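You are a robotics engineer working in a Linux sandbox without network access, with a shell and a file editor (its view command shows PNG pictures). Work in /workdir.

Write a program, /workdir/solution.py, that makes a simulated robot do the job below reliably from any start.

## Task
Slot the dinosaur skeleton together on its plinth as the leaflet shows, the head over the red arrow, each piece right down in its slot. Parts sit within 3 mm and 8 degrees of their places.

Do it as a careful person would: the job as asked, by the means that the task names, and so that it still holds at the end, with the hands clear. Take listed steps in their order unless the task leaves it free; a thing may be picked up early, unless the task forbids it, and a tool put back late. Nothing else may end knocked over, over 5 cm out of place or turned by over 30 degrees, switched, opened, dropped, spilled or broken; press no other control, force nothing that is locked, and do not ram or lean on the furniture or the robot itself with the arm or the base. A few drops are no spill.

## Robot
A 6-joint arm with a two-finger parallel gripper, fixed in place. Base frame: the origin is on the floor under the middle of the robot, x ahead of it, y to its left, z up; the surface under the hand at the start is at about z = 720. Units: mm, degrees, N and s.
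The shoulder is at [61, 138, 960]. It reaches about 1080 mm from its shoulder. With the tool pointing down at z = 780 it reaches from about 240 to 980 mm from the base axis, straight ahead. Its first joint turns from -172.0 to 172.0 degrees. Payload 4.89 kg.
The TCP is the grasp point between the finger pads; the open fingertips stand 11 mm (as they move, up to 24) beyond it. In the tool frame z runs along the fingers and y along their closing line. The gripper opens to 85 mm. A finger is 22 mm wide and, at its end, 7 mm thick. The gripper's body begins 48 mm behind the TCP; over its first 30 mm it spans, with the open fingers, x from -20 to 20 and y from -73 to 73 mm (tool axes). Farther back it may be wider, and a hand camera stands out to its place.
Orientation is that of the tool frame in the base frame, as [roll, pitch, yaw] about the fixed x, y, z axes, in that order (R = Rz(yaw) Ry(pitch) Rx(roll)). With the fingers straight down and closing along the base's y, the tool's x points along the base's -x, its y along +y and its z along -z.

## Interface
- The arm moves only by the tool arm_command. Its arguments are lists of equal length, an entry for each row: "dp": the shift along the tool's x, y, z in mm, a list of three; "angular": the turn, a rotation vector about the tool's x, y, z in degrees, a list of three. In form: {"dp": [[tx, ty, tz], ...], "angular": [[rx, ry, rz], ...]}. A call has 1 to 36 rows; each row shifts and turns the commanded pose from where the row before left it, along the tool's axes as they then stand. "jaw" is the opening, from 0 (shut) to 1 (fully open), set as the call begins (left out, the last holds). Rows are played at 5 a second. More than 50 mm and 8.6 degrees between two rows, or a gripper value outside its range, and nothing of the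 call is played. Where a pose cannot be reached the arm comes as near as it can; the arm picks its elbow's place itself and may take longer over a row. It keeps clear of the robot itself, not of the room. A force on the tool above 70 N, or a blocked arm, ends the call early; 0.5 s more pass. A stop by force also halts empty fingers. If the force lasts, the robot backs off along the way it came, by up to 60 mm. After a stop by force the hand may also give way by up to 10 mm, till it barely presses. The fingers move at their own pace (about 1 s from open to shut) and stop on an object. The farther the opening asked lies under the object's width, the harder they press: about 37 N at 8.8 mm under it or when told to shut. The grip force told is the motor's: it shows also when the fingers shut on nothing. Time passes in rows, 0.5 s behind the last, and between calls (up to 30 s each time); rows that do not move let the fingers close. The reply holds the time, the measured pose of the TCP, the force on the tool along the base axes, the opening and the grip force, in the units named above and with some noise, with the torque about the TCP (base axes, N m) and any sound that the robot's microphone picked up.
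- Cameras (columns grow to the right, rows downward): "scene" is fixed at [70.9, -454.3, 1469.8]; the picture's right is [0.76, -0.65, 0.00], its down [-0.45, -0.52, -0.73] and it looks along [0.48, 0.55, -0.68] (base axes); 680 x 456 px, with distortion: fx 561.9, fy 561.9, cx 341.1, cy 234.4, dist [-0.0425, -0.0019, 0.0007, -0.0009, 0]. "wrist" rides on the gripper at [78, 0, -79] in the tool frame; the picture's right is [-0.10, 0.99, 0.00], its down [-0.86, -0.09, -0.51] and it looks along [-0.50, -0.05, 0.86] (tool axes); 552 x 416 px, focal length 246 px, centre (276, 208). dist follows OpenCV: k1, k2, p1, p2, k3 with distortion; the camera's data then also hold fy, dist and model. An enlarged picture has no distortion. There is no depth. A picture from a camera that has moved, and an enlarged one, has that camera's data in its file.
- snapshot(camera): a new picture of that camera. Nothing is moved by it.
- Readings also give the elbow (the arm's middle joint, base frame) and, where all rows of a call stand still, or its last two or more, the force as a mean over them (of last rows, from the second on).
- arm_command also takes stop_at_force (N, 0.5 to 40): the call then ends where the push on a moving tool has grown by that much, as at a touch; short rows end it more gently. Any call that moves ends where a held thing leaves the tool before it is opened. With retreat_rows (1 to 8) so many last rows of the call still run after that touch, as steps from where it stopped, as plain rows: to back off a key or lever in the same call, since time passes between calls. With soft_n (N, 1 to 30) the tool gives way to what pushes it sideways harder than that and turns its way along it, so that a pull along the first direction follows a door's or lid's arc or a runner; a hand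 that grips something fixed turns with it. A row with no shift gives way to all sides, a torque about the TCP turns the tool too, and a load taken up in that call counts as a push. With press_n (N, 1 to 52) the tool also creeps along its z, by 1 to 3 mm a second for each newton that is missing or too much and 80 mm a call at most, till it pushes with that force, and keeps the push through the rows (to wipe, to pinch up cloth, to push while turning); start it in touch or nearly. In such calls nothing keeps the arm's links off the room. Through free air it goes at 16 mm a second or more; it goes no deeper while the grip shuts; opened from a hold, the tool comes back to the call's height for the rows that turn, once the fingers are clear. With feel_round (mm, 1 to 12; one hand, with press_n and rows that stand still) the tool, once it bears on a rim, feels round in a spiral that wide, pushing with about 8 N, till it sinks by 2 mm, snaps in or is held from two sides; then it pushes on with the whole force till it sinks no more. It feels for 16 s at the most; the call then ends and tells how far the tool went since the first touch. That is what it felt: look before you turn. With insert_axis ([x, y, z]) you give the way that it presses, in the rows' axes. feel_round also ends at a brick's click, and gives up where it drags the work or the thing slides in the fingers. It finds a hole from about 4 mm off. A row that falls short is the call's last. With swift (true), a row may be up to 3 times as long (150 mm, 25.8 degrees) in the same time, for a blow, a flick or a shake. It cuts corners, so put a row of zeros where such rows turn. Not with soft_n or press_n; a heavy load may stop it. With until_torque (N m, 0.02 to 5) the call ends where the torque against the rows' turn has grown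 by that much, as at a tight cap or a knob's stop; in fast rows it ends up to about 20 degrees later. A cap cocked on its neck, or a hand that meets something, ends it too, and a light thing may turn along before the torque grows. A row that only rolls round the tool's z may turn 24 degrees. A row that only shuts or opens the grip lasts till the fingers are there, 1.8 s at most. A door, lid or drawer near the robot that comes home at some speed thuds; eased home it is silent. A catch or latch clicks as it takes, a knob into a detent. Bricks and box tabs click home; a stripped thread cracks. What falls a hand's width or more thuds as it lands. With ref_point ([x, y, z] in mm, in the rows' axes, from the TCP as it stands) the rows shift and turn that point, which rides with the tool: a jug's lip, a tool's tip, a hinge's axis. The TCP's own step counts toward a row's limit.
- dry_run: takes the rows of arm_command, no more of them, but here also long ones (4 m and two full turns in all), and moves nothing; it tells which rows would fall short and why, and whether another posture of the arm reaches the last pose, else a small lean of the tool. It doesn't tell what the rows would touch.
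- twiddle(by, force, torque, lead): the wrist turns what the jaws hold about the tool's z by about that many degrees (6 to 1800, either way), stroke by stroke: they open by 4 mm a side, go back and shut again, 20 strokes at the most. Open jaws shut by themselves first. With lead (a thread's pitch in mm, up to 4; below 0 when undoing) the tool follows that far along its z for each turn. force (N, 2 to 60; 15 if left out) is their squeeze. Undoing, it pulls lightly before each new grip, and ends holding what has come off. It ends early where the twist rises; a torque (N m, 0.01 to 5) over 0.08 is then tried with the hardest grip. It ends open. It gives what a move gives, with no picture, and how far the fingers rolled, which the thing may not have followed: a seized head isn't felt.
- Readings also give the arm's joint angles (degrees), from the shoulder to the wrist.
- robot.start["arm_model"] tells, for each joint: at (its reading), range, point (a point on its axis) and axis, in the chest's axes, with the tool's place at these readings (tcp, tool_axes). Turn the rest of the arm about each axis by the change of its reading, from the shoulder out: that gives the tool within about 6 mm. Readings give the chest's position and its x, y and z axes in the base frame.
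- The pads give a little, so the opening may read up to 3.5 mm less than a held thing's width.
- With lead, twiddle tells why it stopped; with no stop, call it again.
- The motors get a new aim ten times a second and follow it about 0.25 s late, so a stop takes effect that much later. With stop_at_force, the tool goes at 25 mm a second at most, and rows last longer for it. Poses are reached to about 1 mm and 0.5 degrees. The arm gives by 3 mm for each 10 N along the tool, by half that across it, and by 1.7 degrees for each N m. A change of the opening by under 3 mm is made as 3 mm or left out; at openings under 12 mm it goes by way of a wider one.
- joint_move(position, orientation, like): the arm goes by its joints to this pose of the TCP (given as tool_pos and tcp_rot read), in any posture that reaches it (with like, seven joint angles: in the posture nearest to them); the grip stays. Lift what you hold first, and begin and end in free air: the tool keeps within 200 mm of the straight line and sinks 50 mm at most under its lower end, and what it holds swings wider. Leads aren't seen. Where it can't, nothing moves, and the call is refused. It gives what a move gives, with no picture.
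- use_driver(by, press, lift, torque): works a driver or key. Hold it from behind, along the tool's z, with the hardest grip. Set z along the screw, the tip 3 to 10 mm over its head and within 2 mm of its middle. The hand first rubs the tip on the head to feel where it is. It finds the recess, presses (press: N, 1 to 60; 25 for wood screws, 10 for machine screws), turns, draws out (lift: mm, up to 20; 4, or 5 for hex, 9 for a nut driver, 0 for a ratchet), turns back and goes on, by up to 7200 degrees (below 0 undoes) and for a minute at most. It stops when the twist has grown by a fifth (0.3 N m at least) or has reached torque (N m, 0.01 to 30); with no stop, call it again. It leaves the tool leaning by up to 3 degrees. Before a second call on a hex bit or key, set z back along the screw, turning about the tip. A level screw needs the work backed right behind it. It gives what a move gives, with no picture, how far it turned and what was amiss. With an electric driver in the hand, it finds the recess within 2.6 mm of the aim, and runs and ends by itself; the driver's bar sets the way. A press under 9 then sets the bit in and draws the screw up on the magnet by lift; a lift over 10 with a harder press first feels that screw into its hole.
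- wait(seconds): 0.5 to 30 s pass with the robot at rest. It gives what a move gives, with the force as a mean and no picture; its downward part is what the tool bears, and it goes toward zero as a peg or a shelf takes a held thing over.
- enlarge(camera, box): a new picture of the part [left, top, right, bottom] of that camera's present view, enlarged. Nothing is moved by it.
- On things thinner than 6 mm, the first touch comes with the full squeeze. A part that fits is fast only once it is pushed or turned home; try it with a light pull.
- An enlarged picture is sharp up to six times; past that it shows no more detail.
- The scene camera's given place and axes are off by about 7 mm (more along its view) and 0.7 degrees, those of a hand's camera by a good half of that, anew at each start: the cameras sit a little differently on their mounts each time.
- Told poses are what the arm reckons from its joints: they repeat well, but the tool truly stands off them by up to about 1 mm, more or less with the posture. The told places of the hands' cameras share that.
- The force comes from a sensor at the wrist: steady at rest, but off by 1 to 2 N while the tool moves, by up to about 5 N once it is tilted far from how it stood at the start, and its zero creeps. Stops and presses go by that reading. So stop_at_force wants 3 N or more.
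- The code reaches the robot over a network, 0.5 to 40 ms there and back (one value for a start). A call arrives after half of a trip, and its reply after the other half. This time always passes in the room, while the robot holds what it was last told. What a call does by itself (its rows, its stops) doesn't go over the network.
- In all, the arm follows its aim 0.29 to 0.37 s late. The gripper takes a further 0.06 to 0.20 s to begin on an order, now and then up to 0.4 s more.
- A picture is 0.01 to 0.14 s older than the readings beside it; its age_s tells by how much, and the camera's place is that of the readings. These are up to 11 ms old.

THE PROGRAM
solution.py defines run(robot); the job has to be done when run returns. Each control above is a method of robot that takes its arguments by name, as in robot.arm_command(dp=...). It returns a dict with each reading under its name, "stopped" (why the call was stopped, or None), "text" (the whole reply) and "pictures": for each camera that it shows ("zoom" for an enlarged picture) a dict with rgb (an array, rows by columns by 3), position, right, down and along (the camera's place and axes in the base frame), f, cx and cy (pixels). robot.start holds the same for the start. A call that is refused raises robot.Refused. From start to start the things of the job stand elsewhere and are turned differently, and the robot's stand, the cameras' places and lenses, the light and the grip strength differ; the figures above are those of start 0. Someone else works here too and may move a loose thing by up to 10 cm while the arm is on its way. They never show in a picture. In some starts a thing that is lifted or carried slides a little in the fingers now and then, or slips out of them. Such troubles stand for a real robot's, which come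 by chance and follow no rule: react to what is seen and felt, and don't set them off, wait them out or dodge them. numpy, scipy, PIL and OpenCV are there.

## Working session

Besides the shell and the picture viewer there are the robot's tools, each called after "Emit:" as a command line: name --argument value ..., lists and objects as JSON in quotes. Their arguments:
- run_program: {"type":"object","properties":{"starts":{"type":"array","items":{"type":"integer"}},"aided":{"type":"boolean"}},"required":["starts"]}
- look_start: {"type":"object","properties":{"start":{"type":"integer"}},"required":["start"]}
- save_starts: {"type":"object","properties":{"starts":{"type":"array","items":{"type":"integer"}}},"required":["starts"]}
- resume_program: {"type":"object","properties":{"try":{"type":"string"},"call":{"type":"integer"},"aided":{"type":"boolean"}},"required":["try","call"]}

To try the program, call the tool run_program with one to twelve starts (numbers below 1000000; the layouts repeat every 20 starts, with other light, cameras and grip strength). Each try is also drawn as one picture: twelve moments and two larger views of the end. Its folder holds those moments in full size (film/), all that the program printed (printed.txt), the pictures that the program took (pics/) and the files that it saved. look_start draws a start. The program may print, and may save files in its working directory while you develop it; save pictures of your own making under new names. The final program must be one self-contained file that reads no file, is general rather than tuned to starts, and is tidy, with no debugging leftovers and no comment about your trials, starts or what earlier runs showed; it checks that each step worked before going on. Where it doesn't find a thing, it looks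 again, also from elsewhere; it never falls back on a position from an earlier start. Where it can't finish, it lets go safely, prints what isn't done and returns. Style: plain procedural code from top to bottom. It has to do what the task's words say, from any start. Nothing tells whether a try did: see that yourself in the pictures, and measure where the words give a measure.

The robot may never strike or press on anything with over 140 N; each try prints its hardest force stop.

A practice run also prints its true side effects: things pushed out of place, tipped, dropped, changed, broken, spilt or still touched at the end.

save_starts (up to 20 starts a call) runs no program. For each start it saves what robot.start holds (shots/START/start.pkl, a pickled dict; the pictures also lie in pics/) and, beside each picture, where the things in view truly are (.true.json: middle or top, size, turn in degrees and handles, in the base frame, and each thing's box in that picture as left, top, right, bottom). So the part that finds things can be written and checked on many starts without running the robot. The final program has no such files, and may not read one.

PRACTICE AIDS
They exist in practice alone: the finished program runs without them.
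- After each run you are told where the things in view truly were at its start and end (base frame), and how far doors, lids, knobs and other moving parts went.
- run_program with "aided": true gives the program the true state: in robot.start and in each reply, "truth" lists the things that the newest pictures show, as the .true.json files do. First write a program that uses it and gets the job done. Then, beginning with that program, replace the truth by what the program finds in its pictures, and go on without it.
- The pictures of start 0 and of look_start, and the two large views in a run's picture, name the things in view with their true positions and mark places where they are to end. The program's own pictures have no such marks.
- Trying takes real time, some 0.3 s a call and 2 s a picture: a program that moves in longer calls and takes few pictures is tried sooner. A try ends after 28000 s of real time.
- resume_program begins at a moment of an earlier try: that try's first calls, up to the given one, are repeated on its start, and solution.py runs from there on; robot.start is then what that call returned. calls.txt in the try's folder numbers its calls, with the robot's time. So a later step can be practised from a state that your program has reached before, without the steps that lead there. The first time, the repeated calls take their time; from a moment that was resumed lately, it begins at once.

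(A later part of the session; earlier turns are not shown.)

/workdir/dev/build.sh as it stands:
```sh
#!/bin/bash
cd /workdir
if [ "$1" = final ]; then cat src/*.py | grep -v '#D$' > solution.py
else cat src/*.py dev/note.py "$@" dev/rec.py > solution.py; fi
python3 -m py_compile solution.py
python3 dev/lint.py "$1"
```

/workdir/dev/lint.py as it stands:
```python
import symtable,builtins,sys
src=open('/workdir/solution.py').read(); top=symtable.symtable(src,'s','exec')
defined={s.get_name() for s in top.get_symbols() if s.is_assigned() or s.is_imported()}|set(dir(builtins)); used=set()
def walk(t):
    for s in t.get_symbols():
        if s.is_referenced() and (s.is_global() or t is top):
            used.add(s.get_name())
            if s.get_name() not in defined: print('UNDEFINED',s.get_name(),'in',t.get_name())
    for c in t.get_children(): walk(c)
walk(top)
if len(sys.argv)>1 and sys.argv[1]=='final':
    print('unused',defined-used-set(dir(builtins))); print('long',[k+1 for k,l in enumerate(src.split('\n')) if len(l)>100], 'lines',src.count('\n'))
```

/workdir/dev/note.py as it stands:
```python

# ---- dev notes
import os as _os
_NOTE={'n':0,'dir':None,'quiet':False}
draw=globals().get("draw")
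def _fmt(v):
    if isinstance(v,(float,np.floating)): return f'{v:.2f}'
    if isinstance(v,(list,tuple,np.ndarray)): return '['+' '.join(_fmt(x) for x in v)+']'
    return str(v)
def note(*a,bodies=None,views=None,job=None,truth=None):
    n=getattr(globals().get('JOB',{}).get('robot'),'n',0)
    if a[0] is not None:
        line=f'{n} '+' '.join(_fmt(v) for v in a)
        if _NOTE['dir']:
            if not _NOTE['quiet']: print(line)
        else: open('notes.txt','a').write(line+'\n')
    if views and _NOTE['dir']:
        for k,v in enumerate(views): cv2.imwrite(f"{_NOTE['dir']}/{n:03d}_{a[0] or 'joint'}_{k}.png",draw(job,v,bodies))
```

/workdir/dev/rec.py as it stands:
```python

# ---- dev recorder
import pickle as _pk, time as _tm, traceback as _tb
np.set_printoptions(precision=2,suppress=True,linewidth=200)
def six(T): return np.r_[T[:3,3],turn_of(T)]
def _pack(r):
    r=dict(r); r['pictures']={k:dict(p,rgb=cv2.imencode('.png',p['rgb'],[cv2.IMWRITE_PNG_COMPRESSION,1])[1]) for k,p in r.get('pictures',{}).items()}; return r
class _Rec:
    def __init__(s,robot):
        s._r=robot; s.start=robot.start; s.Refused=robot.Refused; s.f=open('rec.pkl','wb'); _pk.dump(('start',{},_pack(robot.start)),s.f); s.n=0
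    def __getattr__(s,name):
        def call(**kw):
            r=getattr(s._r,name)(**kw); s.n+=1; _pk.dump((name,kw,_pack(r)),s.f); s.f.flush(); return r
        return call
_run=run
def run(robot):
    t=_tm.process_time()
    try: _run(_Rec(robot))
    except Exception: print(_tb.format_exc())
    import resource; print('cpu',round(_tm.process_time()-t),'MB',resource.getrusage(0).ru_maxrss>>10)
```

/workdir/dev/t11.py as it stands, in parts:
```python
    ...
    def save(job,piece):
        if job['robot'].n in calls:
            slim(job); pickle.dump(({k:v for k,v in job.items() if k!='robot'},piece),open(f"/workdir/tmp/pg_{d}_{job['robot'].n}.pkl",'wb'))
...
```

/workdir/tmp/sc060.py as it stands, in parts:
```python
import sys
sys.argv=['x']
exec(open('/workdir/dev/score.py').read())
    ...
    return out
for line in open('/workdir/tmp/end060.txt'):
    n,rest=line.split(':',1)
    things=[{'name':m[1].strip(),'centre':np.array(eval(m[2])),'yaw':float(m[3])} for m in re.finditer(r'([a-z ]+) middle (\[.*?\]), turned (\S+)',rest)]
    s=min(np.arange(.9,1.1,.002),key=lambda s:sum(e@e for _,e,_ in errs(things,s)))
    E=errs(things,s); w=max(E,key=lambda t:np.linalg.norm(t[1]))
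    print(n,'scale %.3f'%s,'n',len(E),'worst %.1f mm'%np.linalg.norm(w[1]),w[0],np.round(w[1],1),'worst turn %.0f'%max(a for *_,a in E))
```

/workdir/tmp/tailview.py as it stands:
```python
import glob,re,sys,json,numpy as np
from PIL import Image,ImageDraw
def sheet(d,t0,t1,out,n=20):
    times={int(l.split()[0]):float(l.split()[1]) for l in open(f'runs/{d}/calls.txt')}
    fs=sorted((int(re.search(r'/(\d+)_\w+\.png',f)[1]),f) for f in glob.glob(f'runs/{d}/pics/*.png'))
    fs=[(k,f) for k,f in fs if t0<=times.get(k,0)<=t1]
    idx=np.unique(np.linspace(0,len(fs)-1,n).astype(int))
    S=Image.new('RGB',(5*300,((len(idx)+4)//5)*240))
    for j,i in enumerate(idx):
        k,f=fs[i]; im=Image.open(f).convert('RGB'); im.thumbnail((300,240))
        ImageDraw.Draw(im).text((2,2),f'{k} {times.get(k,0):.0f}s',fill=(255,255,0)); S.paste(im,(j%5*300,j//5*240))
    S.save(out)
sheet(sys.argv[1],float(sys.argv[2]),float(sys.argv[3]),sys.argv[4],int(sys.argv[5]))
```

```bash
cd /workdir && dev/build.sh final && rm -rf tmp/src_066 && cp -r src tmp/src_066 && cp solution.py tmp/solution_final_066.py && md5sum solution.py && diff tmp/solution_final_059.py solution.py; grep -n -E "#D|note\(|open\(|truth|pickle" solution.py; awk 'length>100' solution.py | wc -l
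```

```text
unused {'run'}
long [] lines 2094
d83b8f8d33c8a56571d6b4df64dc7d47  solution.py
1791c1791,1792
<     strokes grow. The hand leans a little with the backbone's rocking, or the piece would jam.
---
>     strokes grow. The hand leans a little with the backbone's rocking, or the piece would jam. If it
>     stays stuck, the hand leans on until the backbone's joint with the leg bears a harder push.
1794,1795c1795,1796
<     rest, last_gap, stalls = backbone["pose"], np.inf, 0
<     for _ in range(20):
---
>     rest, gaps, stalls, sway = backbone["pose"], [np.inf] * 4, 0, 2
>     for _ in range(36):
1799,1801c1800,1802
<         stalls = stalls + 1 if last_gap - gap < 0.8 else 0
<         bears = gap < 0.3 or gap < 1.3 and last_gap - gap < 0.4 or gap < 2 and push > 3
<         if bears or push > 10 or abs(rock) > 11 or not holding(job, piece):
---
>         stalls = stalls + 1 if gaps[-1] - gap < 0.8 else 0
>         bears = gap < 0.3 or gap < 1.3 and gaps[-1] - gap < 0.4 or gap < 2 and push > 3
>         if bears or push > 10 or abs(rock) > 13 or not holding(job, piece):
1802a1804,1805
>         if gap > 2 and gaps[-4] - gap < 1.2:
>             sway = min(sway + 1, 7)
1806c1809,1810
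<             lead, amplitude, lean = min(2.2 + stalls, 6), min(5 + stalls, 7), np.clip(rock, -2, 2)
---
>             lead, amplitude = min(2.2 + stalls, 6), min(5 + stalls, 7)
>             lean = np.clip(rock, -sway, sway)
1809c1813
<         last_gap = gap
---
>         gaps.append(gap)
1937a1942,1943
>         if overhangs(piece):
>             follow_backbone(job, piece["along"])
0
```

Emit:
run_program --starts '[220,221,222,224,225,226]'

```text
start 220: the program ran to its end; ended at 1423 s after 830 calls; force stops 0; side effects: none; picture: runs/066_start220/film.png
truly, at the start (base frame, mm): hind leg piece middle [541.0, -304.0, 786.0], turned 93.0 degrees; foreleg piece middle [534.0, -171.0, 786.0], turned 93.0 degrees; backbone middle [684.0, 86.0, 762.0], turned 102.0 degrees; small rib middle [503.0, 333.0, 766.0], turned 93.0 degrees; medium rib middle [538.0, -238.0, 772.0], turned 93.0 degrees; large rib middle [509.0, 234.0, 778.0], turned 93.0 degrees; large rib middle [505.0, 300.0, 778.0], turned 93.0 degrees; medium rib middle [499.0, 400.0, 772.0], turned 93.0 degrees; small rib middle [532.0, -138.0, 766.0], turned 93.0 degrees; tail bone middle [508.0, 267.0, 752.0], turned 93.0 degrees; tail bone middle [502.0, 367.0, 752.0], turned 93.0 degrees; tail bone middle [540.0, -271.0, 752.0], turned 93.0 degrees; neck frill middle [675.0, -237.0, 767.0], turned 93.0 degrees; horn piece middle [534.0, -205.0, 759.0], turned 93.0 degrees
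truly, at the end (base frame, mm): hind leg piece middle [565.0, 130.0, 789.0], turned 93.0 degrees; foreleg piece middle [574.0, -26.0, 789.0], turned 94.0 degrees; backbone middle [569.0, 57.0, 833.0], turned -86.0 degrees; small rib middle [573.0, -1.0, 841.0], turned 93.0 degrees; medium rib middle [571.0, 20.0, 840.0], turned 94.0 degrees; large rib middle [569.0, 63.0, 837.0], turned 94.0 degrees; large rib middle [570.0, 42.0, 836.0], turned 94.0 degrees; medium rib middle [567.0, 85.0, 840.0], turned 93.0 degrees; small rib middle [566.0, 106.0, 842.0], turned 93.0 degrees; tail bone middle [562.0, 158.0, 842.0], turned 94.0 degrees; tail bone middle [560.0, 209.0, 826.0], turned 94.0 degrees; tail bone middle [561.0, 184.0, 834.0], turned 93.0 degrees; neck frill middle [576.0, -59.0, 858.0], turned 94.0 degrees; horn piece middle [578.0, -86.0, 851.0], turned 93.0 degrees; dinosaur plinth middle [570.0, 52.0, 739.0], turned -87.0 degrees; black work board middle [565.0, 51.0, 733.0], turned -87.0 degrees

start 221: the program ran to its end; ended at 1219 s after 733 calls; force stops 0; side effects: none; picture: runs/066_start221/film.png
truly, at the start (base frame, mm): hind leg piece middle [544.0, 144.0, 787.0], turned -86.0 degrees; foreleg piece middle [575.0, -251.0, 787.0], turned 94.0 degrees; backbone middle [717.0, 18.0, 763.0], turned 101.0 degrees; small rib middle [537.0, 241.0, 767.0], turned 94.0 degrees; medium rib middle [580.0, -316.0, 773.0], turned 94.0 degrees; large rib middle [539.0, 209.0, 778.0], turned -86.0 degrees; large rib middle [585.0, -380.0, 778.0], turned 94.0 degrees; medium rib middle [534.0, 325.0, 770.0], turned 95.0 degrees; small rib middle [572.0, -218.0, 767.0], turned 94.0 degrees; tail bone middle [542.0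, 177.0, 754.0], turned 94.0 degrees; tail bone middle [535.0, 274.0, 754.0], turned 94.0 degrees; tail bone middle [582.0, -348.0, 754.0], turned 94.0 degrees; neck frill middle [714.0, -313.0, 768.0], turned 94.0 degrees; horn piece middle [576.0, -283.0, 760.0], turned 94.0 degrees; dinosaur plinth middle [606.0, -33.0, 741.0], turned -86.0 degrees; black work board middle [601.0, -34.0, 735.0], turned -86.0 degrees
truly, at the end (base frame, mm): hind leg piece middle [601.0, 41.0, 790.0], turned -85.0 degrees; foreleg piece middle [612.0, -111.0, 790.0], turned 94.0 degrees; backbone middle [606.0, -30.0, 832.0], turned -86.0 degrees; small rib middle [611.0, -87.0, 840.0], turned 95.0 degrees; medium rib middle [609.0, -67.0, 839.0], turned 95.0 degrees; large rib middle [606.0, -23.0, 836.0], turned -86.0 degrees; large rib middle [607.0, -46.0, 836.0], turned 95.0 degrees; medium rib middle [604.0, -3.0, 840.0], turned 94.0 degrees; small rib middle [603.0, 18.0, 842.0], turned 95.0 degrees; tail bone middle [597.0, 93.0, 834.0], turned 95.0 degrees; tail bone middle [599.0, 68.0, 841.0], turned 94.0 degrees; tail bone middle [595.0, 118.0, 826.0], turned 94.0 degrees; neck frill middle [615.0, -143.0, 857.0], turned 94.0 degrees; horn piece middle [616.0, -170.0, 850.0], turned 94.0 degrees; dinosaur plinth middle [607.0, -35.0, 741.0], turned -86.0 degrees; black work board middle [601.0, -34.0, 735.0], turned -86.0 degrees

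start 222: the program ran to its end; ended at 1154 s after 725 calls; force stops 0; side effects: none; picture: runs/066_start222/film.png
truly, at the start (base frame, mm): hind leg piece middle [478.0, -352.0, 784.0], turned -96.0 degrees; foreleg piece middle [491.0, -223.0, 784.0], turned 84.0 degrees; backbone middle [678.0, 16.0, 763.0], turned 84.0 degrees; small rib middle [541.0, 268.0, 765.0], turned 84.0 degrees; medium rib middle [485.0, -287.0, 771.0], turned 84.0 degrees; large rib middle [525.0, 152.0, 773.0], turned 83.0 degrees; large rib middle [537.0, 235.0, 776.0], turned -96.0 degrees; medium rib middle [547.0, 332.0, 771.0], turned 84.0 degrees; small rib middle [494.0, -190.0, 765.0], turned 84.0 degrees; tail bone middle [534.0, 203.0, 751.0], turned 84.0 degrees; tail bone middle [544.0, 300.0, 751.0], turned 84.0 degrees; tail bone middle [482.0, -320.0, 751.0], turned -98.0 degrees; neck frill middle [617.0, -308.0, 766.0], turned 84.0 degrees; horn piece middle [487.0, -255.0, 758.0], turned 84.0 degrees
truly, at the end (base frame, mm): hind leg piece middle [568.0, 62.0, 787.0], turned -96.0 degrees; foreleg piece middle [554.0, -90.0, 787.0], turned 84.0 degrees; backbone middle [561.0, -9.0, 829.0], turned -96.0 degrees; small rib middle [556.0, -66.0, 838.0], turned 84.0 degrees; medium rib middle [558.0, -46.0, 836.0], turned 85.0 degrees; large rib middle [560.0, -24.0, 833.0], turned 84.0 degrees; large rib middle [562.0, -3.0, 833.0], turned -95.0 degrees; medium rib middle [564.0, 18.0, 837.0], turned 84.0 degrees; small rib middle [566.0, 39.0, 839.0], turned 84.0 degrees; tail bone middle [573.0, 114.0, 831.0], turned 84.0 degrees; tail bone middle [571.0, 89.0, 838.0], turned 84.0 degrees; tail bone middle [576.0, 138.0,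 824.0], turned -96.0 degrees; neck frill middle [550.0, -122.0, 854.0], turned 84.0 degrees; horn piece middle [548.0, -149.0, 848.0], turned 85.0 degrees; dinosaur plinth middle [561.0, -13.0, 738.0], turned -96.0 degrees; black work board middle [556.0, -14.0, 732.0], turned -96.0 degrees

start 224: the program ran to its end; ended at 1371 s after 816 calls; force stops 0; side effects: none; picture: runs/066_start224/film.png
truly, at the start (base frame, mm): hind leg piece middle [600.0, 233.0, 780.0], turned 94.0 degrees; foreleg piece middle [632.0, -235.0, 780.0], turned 94.0 degrees; backbone middle [768.0, 39.0, 756.0], turned 104.0 degrees; small rib middle [598.0, 266.0, 760.0], turned 94.0 degrees; medium rib middle [636.0, -301.0, 766.0], turned 94.0 degrees; large rib middle [604.0, 167.0, 772.0], turned 94.0 degrees; large rib middle [616.0, -363.0, 770.0], turned 88.0 degrees; medium rib middle [593.0, 332.0, 766.0], turned 94.0 degrees; small rib middle [630.0, -202.0, 760.0], turned 94.0 degrees; tail bone middle [602.0, 200.0, 746.0], turned 94.0 degrees; tail bone middle [596.0, 299.0, 746.0], turned 94.0 degrees; tail bone middle [639.0, -334.0, 746.0], turned 94.0 degrees; neck frill middle [773.0, -299.0, 761.0], turned 94.0 degrees; horn piece middle [633.0, -268.0, 753.0], turned 94.0 degrees
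truly, at the end (base frame, mm): hind leg piece middle [660.0, 60.0, 783.0], turned 94.0 degrees; foreleg piece middle [672.0, -95.0, 783.0], turned 94.0 degrees; backbone middle [665.0, -13.0, 826.0], turned -86.0 degrees; small rib middle [662.0, 36.0, 836.0], turned 94.0 degrees; medium rib middle [668.0, -49.0, 833.0], turned 94.0 degrees; large rib middle [665.0, -7.0, 830.0], turned 94.0 degrees; large rib middle [666.0, -28.0, 830.0], turned 95.0 degrees; medium rib middle [663.0, 15.0, 834.0], turned 94.0 degrees; small rib middle [670.0, -70.0, 835.0], turned 94.0 degrees; tail bone middle [655.0, 113.0, 829.0], turned 94.0 degrees; tail bone middle [657.0, 87.0, 836.0], turned 94.0 degrees; tail bone middle [654.0, 138.0, 820.0], turned 94.0 degrees; neck frill middle [674.0, -128.0, 852.0], turned 94.0 degrees; horn piece middle [677.0, -155.0, 845.0], turned 94.0 degrees; dinosaur plinth middle [666.0, -17.0, 733.0], turned -86.0 degrees; black work board middle [661.0, -15.0, 727.0], turned -86.0 degrees

start 225: the program ran to its end; ended at 1095 s after 675 calls; force stops 0; side effects: none; picture: runs/066_start225/film.png
truly, at the start (base frame, mm): hind leg piece middle [564.0, 99.0, 782.0], turned 87.0 degrees; foreleg piece middle [541.0, -311.0, 782.0], turned 87.0 degrees; backbone middle [713.0, -65.0, 758.0], turned 98.0 degrees; small rib middle [570.0, 200.0, 762.0], turned 87.0 degrees; medium rib middle [538.0, -379.0, 768.0], turned 87.0 degrees; large rib middle [568.0, 166.0, 773.0], turned 87.0 degrees; large rib middle [511.0, -450.0, 772.0], turned 93.0 degrees; medium rib middle [574.0, 267.0, 768.0], turned 87.0 degrees; small rib middle [543.0, -278.0, 762.0], turned 87.0 degrees; tail bone middle [566.0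, 133.0, 748.0], turned 87.0 degrees; tail bone middle [572.0, 234.0, 748.0], turned 87.0 degrees; tail bone middle [536.0, -413.0, 748.0], turned 87.0 degrees; neck frill middle [676.0, -394.0, 763.0], turned 87.0 degrees; horn piece middle [538.0, -345.0, 755.0], turned 87.0 degrees
truly, at the end (base frame, mm): hind leg piece middle [609.0, -13.0, 785.0], turned 87.0 degrees; foreleg piece middle [600.0, -171.0, 785.0], turned 87.0 degrees; backbone middle [604.0, -87.0, 829.0], turned -93.0 degrees; small rib middle [601.0, -147.0, 838.0], turned 87.0 degrees; medium rib middle [602.0, -125.0, 836.0], turned 87.0 degrees; large rib middle [605.0, -81.0, 833.0], turned 86.0 degrees; large rib middle [604.0, -103.0, 833.0], turned 87.0 degrees; medium rib middle [606.0, -59.0, 837.0], turned 87.0 degrees; small rib middle [607.0, -38.0, 839.0], turned 87.0 degrees; tail bone middle [610.0, 15.0, 840.0], turned 87.0 degrees; tail bone middle [612.0, 41.0, 832.0], turned 87.0 degrees; tail bone middle [613.0, 67.0, 824.0], turned 87.0 degrees; neck frill middle [598.0, -204.0, 856.0], turned 87.0 degrees; horn piece middle [597.0, -233.0, 848.0], turned 87.0 degrees; dinosaur plinth middle [604.0, -92.0, 734.0], turned -93.0 degrees; black work board middle [598.0, -92.0, 728.0], turned -93.0 degrees

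start 226: the program ran to its end; ended at 1108 s after 685 calls; force stops 0; side effects: none; picture: runs/066_start226/film.png
truly, at the start (base frame, mm): hind leg piece middle [498.0, 286.0, 779.0], turned 91.0 degrees; foreleg piece middle [502.0, -167.0, 779.0], turned 91.0 degrees; backbone middle [663.0, 68.0, 756.0], turned 98.0 degrees; small rib middle [498.0, 318.0, 761.0], turned 91.0 degrees; medium rib middle [503.0, -231.0, 766.0], turned 91.0 degrees; large rib middle [498.0, 222.0, 771.0], turned 91.0 degrees; large rib middle [503.0, -295.0, 771.0], turned 91.0 degrees; medium rib middle [497.0, 382.0, 766.0], turned 91.0 degrees; small rib middle [502.0, -135.0, 761.0], turned 91.0 degrees; tail bone middle [498.0, 254.0, 747.0], turned 91.0 degrees; tail bone middle [497.0, 350.0, 747.0], turned 91.0 degrees; tail bone middle [503.0, -263.0, 747.0], turned 91.0 degrees; neck frill middle [634.0, -237.0, 762.0], turned 91.0 degrees; horn piece middle [501.0, -199.0, 754.0], turned 88.0 degrees
truly, at the end (base frame, mm): hind leg piece middle [547.0, 120.0, 782.0], turned 91.0 degrees; foreleg piece middle [548.0, -30.0, 782.0], turned 90.0 degrees; backbone middle [548.0, 50.0, 824.0], turned -90.0 degrees; small rib middle [547.0, 98.0, 834.0], turned 91.0 degrees; medium rib middle [548.0, 14.0, 831.0], turned 91.0 degrees; large rib middle [548.0, 57.0, 828.0], turned 89.0 degrees; large rib middle [548.0, 35.0, 828.0], turned 91.0 degrees; medium rib middle [547.0, 78.0, 832.0], turned 89.0 degrees; small rib middle [548.0, -6.0, 832.0], turned 90.0 degrees; tail bone middle [546.0, 172.0, 826.0], turned 90.0 degrees; tail bone middle [546.0, 147.0, 833.0], turned 90.0 degrees; tail bone middle [547.0, 196.0, 819.0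], turned 91.0 degrees; neck frill middle [548.0, -61.0, 848.0], turned 90.0 degrees; horn piece middle [548.0, -88.0, 842.0], turned 90.0 degrees; dinosaur plinth middle [548.0, 44.0, 734.0], turned -89.0 degrees; black work board middle [543.0, 44.0, 729.0], turned -89.0 degrees
```

```bash
cd /workdir && cat > tmp/end066.txt <<'EOF'
220: 565 130 789 93; 574 -26 789 94; 569 57 833 -86; 573 -1 841 93; 571 20 840 94; 569 63 837 94; 570 42 836 94; 567 85 840 93; 566 106 842 93; 562 158 842 94; 560 209 826 94; 561 184 834 93; 576 -59 858 94; 578 -86 851 93; 570 52 739 -87
221: 601 41 790 -85; 612 -111 790 94; 606 -30 832 -86; 611 -87 840 95; 609 -67 839 95; 606 -23 836 -86; 607 -46 836 95; 604 -3 840 94; 603 18 842 95; 597 93 834 95; 599 68 841 94; 595 118 826 94; 615 -143 857 94; 616 -170 850 94; 607 -35 741 -86
222: 568 62 787 -96; 554 -90 787 84; 561 -9 829 -96; 556 -66 838 84; 558 -46 836 85; 560 -24 833 84; 562 -3 833 -95; 564 18 837 84; 566 39 839 84; 573 114 831 84; 571 89 838 84; 576 138 824 -96; 550 -122 854 84; 548 -149 848 85; 561 -13 738 -96
224: 660 60 783 94; 672 -95 783 94; 665 -13 826 -86; 662 36 836 94; 668 -49 833 94; 665 -7 830 94; 666 -28 830 95; 663 15 834 94; 670 -70 835 94; 655 113 829 94; 657 87 836 94; 654 138 820 94; 674 -128 852 94; 677 -155 845 94; 666 -17 733 -86
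225: 609 -13 785 87; 600 -171 785 87; 604 -87 829 -93; 601 -147 838 87; 602 -125 836 87; 605 -81 833 86; 604 -103 833 87; 606 -59 837 87; 607 -38 839 87; 610 15 840 87; 612 41 832 87; 613 67 824 87; 598 -204 856 87; 597 -233 848 87; 604 -92 734 -93
226: 547 120 782 91; 548 -30 782 90; 548 50 824 -90; 547 98 834 91; 548 14 831 91; 548 57 828 89; 548 35 828 91; 547 78 832 89; 548 -6 832 90; 546 172 826 90; 546 147 833 90; 547 196 819 91; 548 -61 848 90; 548 -88 842 90; 548 44 734 -89
EOF
python3 - <<'EOF'
s=open('/workdir/tmp/sc060.py').read()
s=s.replace("sys.argv=['x']","F=sys.argv[1]; sys.argv=['x']").replace("'/workdir/tmp/end060.txt'","F")
a=s.index("    things=[{'name':m[1]"); b=s.index("\n",a)
s=s[:a]+"""    order='hind leg piece,foreleg piece,backbone,small rib,medium rib,large rib,large rib,medium rib,small rib,tail bone,tail bone,tail bone,neck frill,horn piece,dinosaur plinth'.split(',')
    things=[{'name':k,'centre':np.array(v.split()[:3],float),'yaw':float(v.split()[3])} for k,v in zip(order,rest.split(';'))]"""+s[b:]
open('/workdir/tmp/sc.py','w').write(s)
EOF
python3 tmp/sc.py tmp/end066.txt; wc -c runs/066*/printed.txt; md5sum solution.py
```

```text
220 scale 1.016 n 14 worst 2.5 mm tail bone [-0.6 -2.4 -0.3] worst turn 1
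221 scale 0.990 n 14 worst 1.9 mm large rib [-1.8 -0.2 -0.4] worst turn 1
222 scale 0.990 n 14 worst 2.2 mm horns [1.3 1.3 1.2] worst turn 1
224 scale 1.010 n 14 worst 2.1 mm tail bone [ 0.  -1.9  0.8] worst turn 1
225 scale 1.032 n 14 worst 1.6 mm frill [-1.2 -0.1  1.2] worst turn 1
226 scale 0.978 n 14 worst 3.1 mm frill [-2.4 -1.8 -0.5] worst turn 2
0 runs/066_start220/printed.txt
0 runs/066_start221/printed.txt
0 runs/066_start222/printed.txt
0 runs/066_start224/printed.txt
0 runs/066_start225/printed.txt
0 runs/066_start226/printed.txt
0 total
d83b8f8d33c8a56571d6b4df64dc7d47  solution.py
```

Emit:
run_program --starts '[227,228,229,230,232,234]'

```text
start 227: the program ran to its end; ended at 1210 s after 721 calls; force stops 0; side effects: none; picture: runs/067_start227/film.png
truly, at the start (base frame, mm): hind leg piece middle [626.0, 109.0, 791.0], turned 86.0 degrees; foreleg piece middle [589.0, -369.0, 791.0], turned 86.0 degrees; backbone middle [778.0, -116.0, 769.0], turned -94.0 degrees; small rib middle [629.0, 142.0, 771.0], turned 86.0 degrees; medium rib middle [583.0, -437.0, 777.0], turned 86.0 degrees; large rib middle [621.0, 41.0, 782.0], turned 86.0 degrees; large rib middle [578.0, -504.0, 782.0], turned 86.0 degrees; medium rib middle [634.0, 210.0, 777.0], turned 86.0 degrees; small rib middle [591.0, -336.0, 771.0], turned 86.0 degrees; tail bone middle [624.0, 75.0, 756.0], turned 86.0 degrees; tail bone middle [632.0, 176.0, 756.0], turned 86.0 degrees; tail bone middle [581.0, -470.0, 756.0], turned 86.0 degrees; neck frill middle [721.0, -456.0, 772.0], turned 86.0 degrees; horn piece middle [584.0, -403.0, 763.0], turned 86.0 degrees
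truly, at the end (base frame, mm): hind leg piece middle [662.0, -71.0, 794.0], turned 85.0 degrees; foreleg piece middle [650.0, -229.0, 794.0], turned 85.0 degrees; backbone middle [656.0, -146.0, 838.0], turned -94.0 degrees; small rib middle [651.0, -205.0, 847.0], turned 86.0 degrees; medium rib middle [658.0, -117.0, 846.0], turned 85.0 degrees; large rib middle [655.0, -162.0, 842.0], turned 86.0 degrees; large rib middle [657.0, -139.0, 842.0], turned 86.0 degrees; medium rib middle [653.0, -183.0, 845.0], turned 86.0 degrees; small rib middle [660.0, -96.0, 848.0], turned 86.0 degrees; tail bone middle [666.0, -17.0, 840.0], turned 86.0 degrees; tail bone middle [668.0, 8.0, 832.0], turned 86.0 degrees; tail bone middle [664.0, -43.0, 847.0], turned 86.0 degrees; neck frill middle [647.0, -263.0, 864.0], turned 86.0 degrees; horn piece middle [645.0, -291.0, 857.0], turned 85.0 degrees; dinosaur plinth middle [656.0, -150.0, 743.0], turned -95.0 degrees; black work board middle [651.0, -151.0, 737.0], turned -94.0 degrees

start 228: the program ran to its end; ended at 1142 s after 691 calls; force stops 0; side effects: none; picture: runs/067_start228/film.png
truly, at the start (base frame, mm): hind leg piece middle [656.0, 242.0, 776.0], turned 86.0 degrees; foreleg piece middle [622.0, -231.0, 776.0], turned 86.0 degrees; backbone middle [808.0, 21.0, 755.0], turned 86.0 degrees; small rib middle [658.0, 275.0, 756.0], turned 86.0 degrees; medium rib middle [617.0, -298.0, 762.0], turned 86.0 degrees; large rib middle [651.0, 175.0, 768.0], turned 86.0 degrees; large rib middle [613.0, -364.0, 768.0], turned 86.0 degrees; medium rib middle [663.0, 342.0, 762.0], turned 86.0 degrees; small rib middle [625.0, -198.0, 756.0], turned 86.0 degrees; tail bone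 middle [653.0, 208.0, 742.0], turned -93.0 degrees; tail bone middle [660.0, 309.0, 742.0], turned 86.0 degrees; tail bone middle [615.0, -331.0, 742.0], turned 86.0 degrees; neck frill middle [754.0, -315.0, 757.0], turned 86.0 degrees; horn piece middle [618.0, -264.0, 749.0], turned 86.0 degrees
truly, at the end (base frame, mm): hind leg piece middle [692.0, 64.0, 779.0], turned 86.0 degrees; foreleg piece middle [681.0, -93.0, 779.0], turned 86.0 degrees; backbone middle [687.0, -10.0, 823.0], turned -94.0 degrees; small rib middle [682.0, -69.0, 831.0], turned 86.0 degrees; medium rib middle [684.0, -47.0, 830.0], turned 86.0 degrees; large rib middle [687.0, -4.0, 827.0], turned 86.0 degrees; large rib middle [686.0, -25.0, 827.0], turned 86.0 degrees; medium rib middle [689.0, 18.0, 831.0], turned 86.0 degrees; small rib middle [690.0, 39.0, 833.0], turned 86.0 degrees; tail bone middle [694.0, 91.0, 833.0], turned -94.0 degrees; tail bone middle [696.0, 117.0, 825.0], turned 86.0 degrees; tail bone middle [697.0, 142.0, 818.0], turned 85.0 degrees; neck frill middle [678.0, -126.0, 848.0], turned 86.0 degrees; horn piece middle [676.0, -154.0, 841.0], turned 86.0 degrees; dinosaur plinth middle [687.0, -14.0, 729.0], turned -94.0 degrees; black work board middle [682.0, -14.0, 723.0], turned -94.0 degrees

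start 229: the program ran to its end; ended at 1230 s after 746 calls; force stops 0; side effects: none; picture: runs/067_start229/film.png
truly, at the start (base frame, mm): hind leg piece middle [580.0, 208.0, 777.0], turned 96.0 degrees; foreleg piece middle [632.0, -262.0, 777.0], turned 96.0 degrees; backbone middle [769.0, 13.0, 753.0], turned 104.0 degrees; small rib middle [576.0, 241.0, 757.0], turned 96.0 degrees; medium rib middle [639.0, -329.0, 763.0], turned 96.0 degrees; large rib middle [587.0, 142.0, 769.0], turned 96.0 degrees; large rib middle [647.0, -395.0, 769.0], turned 96.0 degrees; medium rib middle [569.0, 308.0, 763.0], turned 96.0 degrees; small rib middle [628.0, -229.0, 757.0], turned 96.0 degrees; tail bone middle [584.0, 175.0, 743.0], turned 96.0 degrees; tail bone middle [573.0, 274.0, 743.0], turned 96.0 degrees; tail bone middle [643.0, -362.0, 743.0], turned 96.0 degrees; neck frill middle [777.0, -321.0, 758.0], turned 96.0 degrees; horn piece middle [634.0, -296.0, 750.0], turned 96.0 degrees; dinosaur plinth middle [657.0, -38.0, 730.0], turned -84.0 degrees; black work board middle [652.0, -39.0, 724.0], turned -84.0 degrees
truly, at the end (base frame, mm): hind leg piece middle [648.0, 40.0, 780.0], turned 96.0 degrees; foreleg piece middle [666.0, -117.0, 780.0], turned 96.0 degrees; backbone middle [656.0, -34.0, 824.0], turned -83.0 degrees; small rib middle [650.0, 15.0, 834.0], turned 96.0 degrees; medium rib middle [661.0, -72.0, 831.0], turned 97.0 degrees; large rib middle [655.0, -27.0, 828.0], turned 96.0 degrees; large rib middle [658.0, -50.0, 828.0], turned 97.0 degrees; medium rib middle [653.0, -6.0, 832.0], turned 97.0 degrees; small rib middle [663.0, -92.0, 832.0], turned 97.0 degrees; tail bone middle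 [641.0, 92.0, 826.0], turned 97.0 degrees; tail bone middle [644.0, 67.0, 833.0], turned 97.0 degrees; tail bone middle [638.0, 117.0, 818.0], turned 97.0 degrees; neck frill middle [670.0, -150.0, 849.0], turned 97.0 degrees; horn piece middle [673.0, -177.0, 842.0], turned 97.0 degrees; dinosaur plinth middle [657.0, -38.0, 730.0], turned -84.0 degrees; black work board middle [652.0, -39.0, 724.0], turned -84.0 degrees

start 230: the program ran to its end; ended at 1033 s after 632 calls; force stops 0; side effects: none; picture: runs/067_start230/film.png
truly, at the start (base frame, mm): hind leg piece middle [732.0, -110.0, 780.0], turned -129.0 degrees; foreleg piece middle [481.0, -416.0, 780.0], turned 51.0 degrees; backbone middle [770.0, -320.0, 759.0], turned 51.0 degrees; small rib middle [794.0, -34.0, 760.0], turned 51.0 degrees; medium rib middle [440.0, -466.0, 766.0], turned 51.0 degrees; large rib middle [773.0, -59.0, 771.0], turned -129.0 degrees; large rib middle [399.0, -516.0, 771.0], turned 51.0 degrees; medium rib middle [835.0, 16.0, 766.0], turned 51.0 degrees; small rib middle [502.0, -390.0, 760.0], turned 51.0 degrees; tail bone middle [753.0, -85.0, 746.0], turned 51.0 degrees; tail bone middle [815.0, -9.0, 746.0], turned 51.0 degrees; tail bone middle [420.0, -491.0, 746.0], turned 51.0 degrees; neck frill middle [539.0, -556.0, 761.0], turned 51.0 degrees; horn piece middle [460.0, -440.0, 753.0], turned 51.0 degrees; dinosaur plinth middle [654.0, -280.0, 734.0], turned -129.0 degrees; black work board middle [650.0, -277.0, 728.0], turned -129.0 degrees
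truly, at the end (base frame, mm): hind leg piece middle [703.0, -222.0, 782.0], turned -129.0 degrees; foreleg piece middle [606.0, -340.0, 782.0], turned 51.0 degrees; backbone middle [658.0, -277.0, 825.0], turned -129.0 degrees; small rib middle [622.0, -321.0, 833.0], turned 51.0 degrees; medium rib middle [675.0, -256.0, 833.0], turned 50.0 degrees; large rib middle [662.0, -272.0, 829.0], turned -131.0 degrees; large rib middle [648.0, -289.0, 829.0], turned 51.0 degrees; medium rib middle [635.0, -305.0, 832.0], turned 52.0 degrees; small rib middle [688.0, -240.0, 835.0], turned 51.0 degrees; tail bone middle [752.0, -162.0, 820.0], turned 51.0 degrees; tail bone middle [720.0, -201.0, 835.0], turned 51.0 degrees; tail bone middle [736.0, -181.0, 828.0], turned 51.0 degrees; neck frill middle [586.0, -365.0, 849.0], turned 51.0 degrees; horn piece middle [569.0, -386.0, 843.0], turned 51.0 degrees; dinosaur plinth middle [655.0, -281.0, 734.0], turned -129.0 degrees; black work board middle [650.0, -277.0, 728.0], turned -129.0 degrees

start 232: the program ran to its end; ended at 1313 s after 742 calls; force stops 0; side effects: none; picture: runs/067_start232/film.png
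truly, at the start (base frame, mm): hind leg piece middle [571.0, 168.0, 790.0], turned 87.0 degrees; foreleg piece middle [543.0, -298.0, 790.0], turned 87.0 degrees; backbone middle [724.0, -60.0, 766.0], turned 78.0 degrees; small rib middle [573.0, 201.0, 771.0], turned 87.0 degrees; medium rib middle [539.0, -364.0, 776.0], turned 87.0 degrees; large rib middle [567.0, 102.0, 782.0], turned -93.0 degrees; large rib middle [535.0, -430.0, 782.0], turned 87.0 degrees; medium rib middle [577.0, 266.0, 776.0], turned 87.0 degrees; small rib middle [545.0, -265.0, 771.0], turned 87.0 degrees; tail bone middle [569.0, 135.0, 757.0], turned -95.0 degrees; tail bone middle [575.0, 233.0, 757.0], turned 87.0 degrees; tail bone middle [537.0, -397.0, 757.0], turned 87.0 degrees; neck frill middle [674.0, -380.0, 772.0], turned 87.0 degrees; horn piece middle [540.0, -331.0, 763.0], turned 87.0 degrees; dinosaur plinth middle [604.0, -85.0, 744.0], turned -93.0 degrees; black work board middle [600.0, -84.0, 738.0], turned -93.0 degrees
truly, at the end (base frame, mm): hind leg piece middle [610.0, -7.0, 793.0], turned 86.0 degrees; foreleg piece middle [600.0, -162.0, 793.0], turned 87.0 degrees; backbone middle [606.0, -80.0, 836.0], turned -94.0 degrees; small rib middle [602.0, -138.0, 845.0], turned 87.0 degrees; medium rib middle [603.0, -117.0, 843.0], turned 87.0 degrees; large rib middle [606.0, -74.0, 840.0], turned -94.0 degrees; large rib middle [605.0, -95.0, 840.0], turned 86.0 degrees; medium rib middle [607.0, -52.0, 844.0], turned 86.0 degrees; small rib middle [609.0, -31.0, 846.0], turned 86.0 degrees; tail bone middle [616.0, 70.0, 830.0], turned -94.0 degrees; tail bone middle [613.0, 45.0, 839.0], turned 86.0 degrees; tail bone middle [612.0, 20.0, 845.0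], turned 86.0 degrees; neck frill middle [598.0, -195.0, 861.0], turned 86.0 degrees; horn piece middle [597.0, -222.0, 855.0], turned 86.0 degrees; dinosaur plinth middle [605.0, -84.0, 744.0], turned -94.0 degrees; black work board middle [600.0, -84.0, 738.0], turned -93.0 degrees

start 234: the program ran to its end; ended at 1925 s after 929 calls; force stops 0; side effects: none; picture: runs/067_start234/film.png
truly, at the start (base frame, mm): hind leg piece middle [560.0, 199.0, 778.0], turned 83.0 degrees; foreleg piece middle [505.0, -253.0, 778.0], turned 83.0 degrees; backbone middle [695.0, -20.0, 754.0], turned 90.0 degrees; small rib middle [563.0, 231.0, 759.0], turned 83.0 degrees; medium rib middle [498.0, -317.0, 764.0], turned 83.0 degrees; large rib middle [552.0, 135.0, 770.0], turned 83.0 degrees; large rib middle [490.0, -380.0, 770.0], turned 83.0 degrees; medium rib middle [571.0, 294.0, 764.0], turned 83.0 degrees; small rib middle [509.0, -221.0, 759.0], turned 83.0 degrees; tail bone middle [556.0, 167.0, 745.0], turned 83.0 degrees; tail bone middle [564.0, 263.0, 745.0], turned 83.0 degrees; tail bone middle [494.0, -349.0, 745.0], turned 83.0 degrees; neck frill middle [628.0, -340.0, 760.0], turned 82.0 degrees; horn piece middle [500.0, -285.0, 752.0], turned 83.0 degrees
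truly, at the end (base frame, mm): hind leg piece middle [587.0, 26.0, 780.0], turned 83.0 degrees; foreleg piece middle [569.0, -124.0, 780.0], turned 83.0 degrees; backbone middle [579.0, -44.0, 823.0], turned -97.0 degrees; small rib middle [584.0, 3.0, 832.0], turned 84.0 degrees; medium rib middle [582.0, -18.0, 830.0], turned 83.0 degrees; large rib middle [579.0, -38.0, 827.0], turned 82.0 degrees; large rib middle [577.0, -59.0, 826.0], turned 84.0 degrees; medium rib middle [574.0, -80.0, 829.0], turned 84.0 degrees; small rib middle [572.0, -100.0, 831.0], turned 83.0 degrees; tail bone middle [590.0, 52.0, 831.0], turned 83.0 degrees; tail bone middle [593.0, 77.0, 825.0], turned 83.0 degrees; tail bone middle [596.0, 101.0, 816.0], turned 82.0 degrees; neck frill middle [565.0, -156.0, 848.0], turned 83.0 degrees; horn piece middle [562.0, -182.0, 841.0], turned 84.0 degrees; dinosaur plinth middle [578.0, -49.0, 732.0], turned -97.0 degrees; black work board middle [573.0, -48.0, 727.0], turned -97.0 degrees
```

```bash
cd /workdir && cat > tmp/end067.txt <<'EOF'
227: 662 -71 794 85; 650 -229 794 85; 656 -146 838 -94; 651 -205 847 86; 658 -117 846 85; 655 -162 842 86; 657 -139 842 86; 653 -183 845 86; 660 -96 848 86; 666 -17 840 86; 668 8 832 86; 664 -43 847 86; 647 -263 864 86; 645 -291 857 85; 656 -150 743 -95
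228: 692 64 779 86; 681 -93 779 86; 687 -10 823 -94; 682 -69 831 86; 684 -47 830 86; 687 -4 827 86; 686 -25 827 86; 689 18 831 86; 690 39 833 86; 694 91 833 -94; 696 117 825 86; 697 142 818 85; 678 -126 848 86; 676 -154 841 86; 687 -14 729 -94
229: 648 40 780 96; 666 -117 780 96; 656 -34 824 -83; 650 15 834 96; 661 -72 831 97; 655 -27 828 96; 658 -50 828 97; 653 -6 832 97; 663 -92 832 97; 641 92 826 97; 644 67 833 97; 638 117 818 97; 670 -150 849 97; 673 -177 842 97; 657 -38 730 -84
230: 703 -222 782 -129; 606 -340 782 51; 658 -277 825 -129; 622 -321 833 51; 675 -256 833 50; 662 -272 829 -131; 648 -289 829 51; 635 -305 832 52; 688 -240 835 51; 752 -162 820 51; 720 -201 835 51; 736 -181 828 51; 586 -365 849 51; 569 -386 843 51; 655 -281 734 -129
232: 610 -7 793 86; 600 -162 793 87; 606 -80 836 -94; 602 -138 845 87; 603 -117 843 87; 606 -74 840 -94; 605 -95 840 86; 607 -52 844 86; 609 -31 846 86; 616 70 830 -94; 613 45 839 86; 612 20 845 86; 598 -195 861 86; 597 -222 855 86; 605 -84 744 -94
234: 587 26 780 83; 569 -124 780 83; 579 -44 823 -97; 584 3 832 84; 582 -18 830 83; 579 -38 827 82; 577 -59 826 84; 574 -80 829 84; 572 -100 831 83; 590 52 831 83; 593 77 825 83; 596 101 816 82; 565 -156 848 83; 562 -182 841 84; 578 -49 732 -97
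EOF
python3 tmp/sc.py tmp/end067.txt; wc -c runs/067*/printed.txt | tail -1
python3 - <<'EOF'
import numpy as np
P=np.array([(498,286),(502,-167),(498,318),(503,-231),(498,222),(503,-295),(497,382),(502,-135),(498,254),(497,350),(503,-263)],float)
print('226: board turn from the row of racked pieces', -90-np.degrees(np.polyfit(P[:,1],P[:,0],1)[0]))
EOF
grep ^226 tmp/end066.txt | sed 's/-89$/-89.49/' > tmp/e226.txt; python3 tmp/sc.py tmp/e226.txt
for d in runs/066* runs/067*; do echo $d snapshots $(grep -c snapshot $d/calls.txt) dry $(grep -c dry_run $d/calls.txt) "| later snapshots at" $(grep snapshot $d/calls.txt | tail -n +11 | awk 'NR%9==1{print $2}'); done
```

```text
227 scale 1.030 n 14 worst 1.9 mm tail bone [ 0.4 -1.8  0.2] worst turn 1
228 scale 1.018 n 14 worst 1.9 mm small rib [ 1.3 -1.2 -0.8] worst turn 1
229 scale 1.018 n 14 worst 2.8 mm tail bone [ 0.8 -2.7  0.2] worst turn 1
230 scale 0.990 n 14 worst 1.4 mm foreleg [ 0.5 -1.  -1. ] worst turn 2
232 scale 1.002 n 14 worst 2.2 mm horns [1.2 1.6 0.9] worst turn 1
234 scale 0.982 n 14 worst 1.2 mm horns [-0.3  0.3  1.1] worst turn 1
0 total
226: board turn from the row of racked pieces -89.4621573834246
226 scale 0.978 n 14 worst 3.0 mm medium rib [-2.9 -0.7  0.1] worst turn 2
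runs/066_start220 snapshots 19 dry 42 | later snapshots at 955.7
runs/066_start221 snapshots 10 dry 28 | later snapshots at
runs/066_start222 snapshots 10 dry 28 | later snapshots at
runs/066_start224 snapshots 10 dry 30 | later snapshots at
runs/066_start225 snapshots 10 dry 28 | later snapshots at
runs/066_start226 snapshots 10 dry 28 | later snapshots at
runs/067_start227 snapshots 19 dry 34 | later snapshots at 565.9
runs/067_start228 snapshots 10 dry 28 | later snapshots at
runs/067_start229 snapshots 10 dry 28 | later snapshots at
runs/067_start230 snapshots 10 dry 28 | later snapshots at
runs/067_start232 snapshots 19 dry 32 | later snapshots at 556.9
runs/067_start234 snapshots 37 dry 30 | later snapshots at 418.4 606.6 878.1
```

View /workdir/runs/067_start234/film.png

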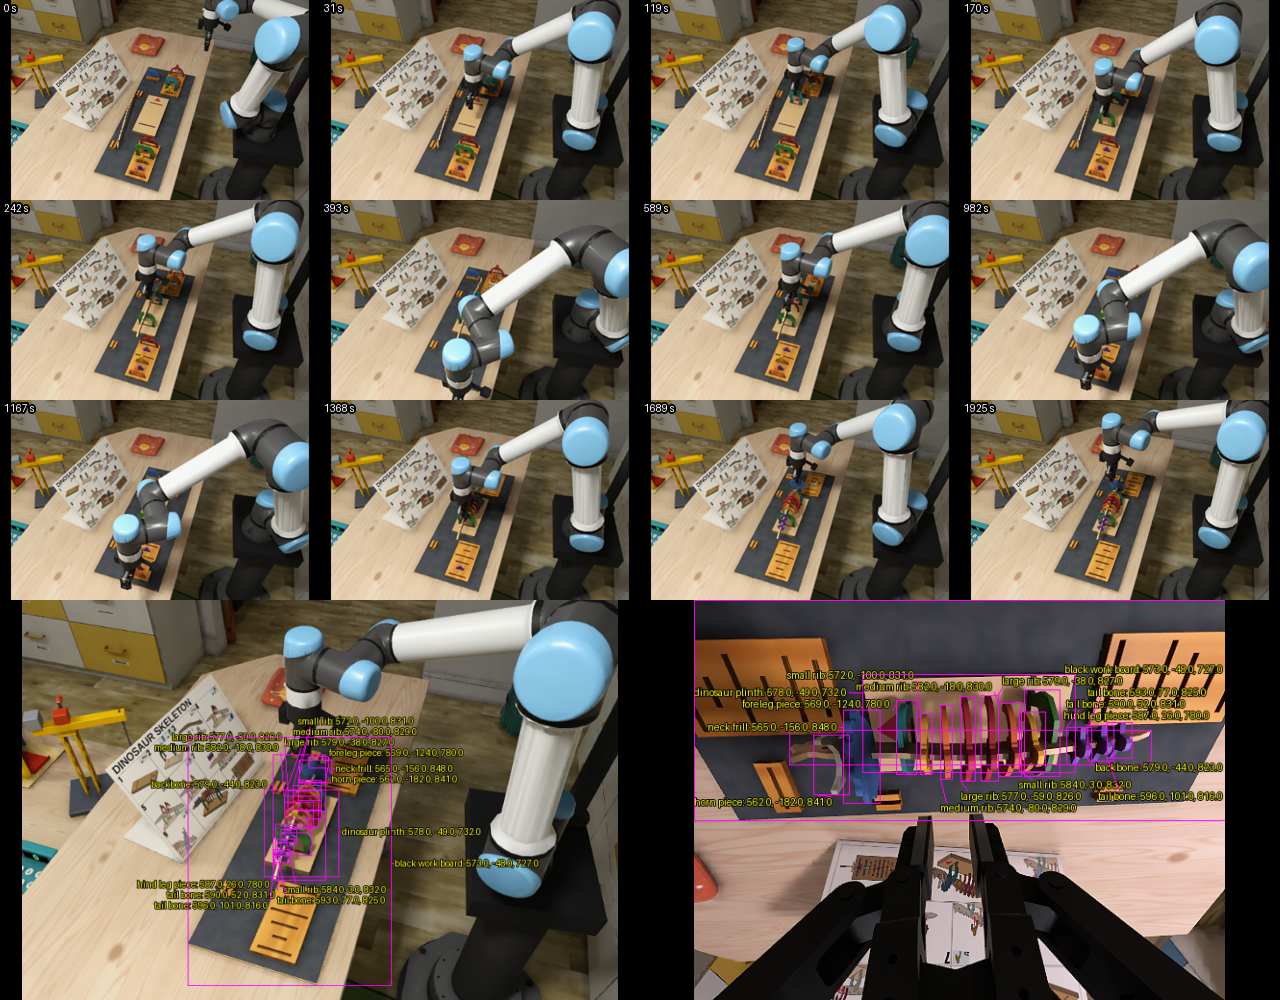

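```bash
cd /workdir && python3 tmp/tailview.py 067_start234 340 1010 tmp/v234.png 25; python3 tmp/tailview.py 066_start220 930 1090 tmp/a.png 10; python3 tmp/tailview.py 067_start227 540 660 tmp/b.png 10;  python3 tmp/tailview.py 067_start232 530 720 tmp/c.png 10; python3 -c "
from PIL import Image
S=Image.new('RGB',(1500,1440))
for i,n in enumerate('abc'): S.paste(Image.open(f'tmp/{n}.png'),(0,480*i))
S.save('tmp/v3.png')"; awk '$2>330 && $2<1100 {if ($2-p>12 && p) print $1,p,"->",$2,$4; p=$2}' runs/067_start234/calls.txt
sed -i "s/^    print(n,'scale/    print('mean of pieces on the backbone',np.round(np.mean([e for _,e,_ in E[2:]],0),1),end=' ')\n&/" tmp/sc.py tmp/sc060.py; python3 tmp/sc060.py | cut -c31-80; python3 tmp/sc.py tmp/end066.txt | cut -c31-80; python3 tmp/sc.py tmp/end067.txt | cut -c31-80
```

```text
229 396.1 -> 414.6 arm_command
254 437.4 -> 472.3 arm_command
262 488.0 -> 520.1 arm_command
270 535.8 -> 553.2 arm_command
274 555.8 -> 589.3 arm_command
303 625.1 -> 660.0 arm_command
311 676.2 -> 694.5 arm_command
319 709.0 -> 739.7 arm_command
327 755.4 -> 773.2 arm_command
331 775.8 -> 809.1 arm_command
339 825.0 -> 842.2 arm_command
347 857.6 -> 874.2 arm_command
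372 896.8 -> 931.7 arm_command
380 947.5 -> 979.5 arm_command
388 995.3 -> 1012.5 arm_command
392 1015.1 -> 1048.4 arm_command
 [ 0.2  0.1 -0.2] 217 scale 1.024 n 14 worst 1.7 m
 [ 0.4 -0.1 -0.1] 218 scale 0.980 n 14 worst 1.6 m
 [-1.1  0.  -0.2] 219 scale 1.022 n 14 worst 1.6 m
 [-0.6  0.4 -0.3] 203 scale 0.956 n 14 worst 1.8 m
 [ 0.2 -0.2  0.2] 204 scale 1.010 n 14 worst 2.2 m
 [ 0.3 -0.2 -0.1] 210 scale 0.990 n 14 worst 1.7 m
 [-0.6 -0.8 -0.3] 220 scale 1.016 n 14 worst 2.5 m
 [-0.4 -0.5 -0.3] 221 scale 0.990 n 14 worst 1.9 m
 [ 0.7 -0.1 -0. ] 222 scale 0.990 n 14 worst 2.2 m
 [ 0.2 -0.5  0.2] 224 scale 1.010 n 14 worst 2.1 m
 [-0.1  0.3  0.2] 225 scale 1.032 n 14 worst 1.6 m
 [-1.8 -0.3 -0.1] 226 scale 0.978 n 14 worst 3.1 m
 [ 0.3 -0.4 -0. ] 227 scale 1.030 n 14 worst 1.9 m
 [ 0.7 -0.6  0.1] 228 scale 1.018 n 14 worst 1.9 m
 [ 0.6 -0.6 -0.1] 229 scale 1.018 n 14 worst 2.8 m
 [-0.4 -0.2 -0.1] 230 scale 0.990 n 14 worst 1.4 m
 [ 0.5  0.4 -0.2] 232 scale 1.002 n 14 worst 2.2 m
 [-0.2 -0.1  0. ] 234 scale 0.982 n 14 worst 1.2 m
```

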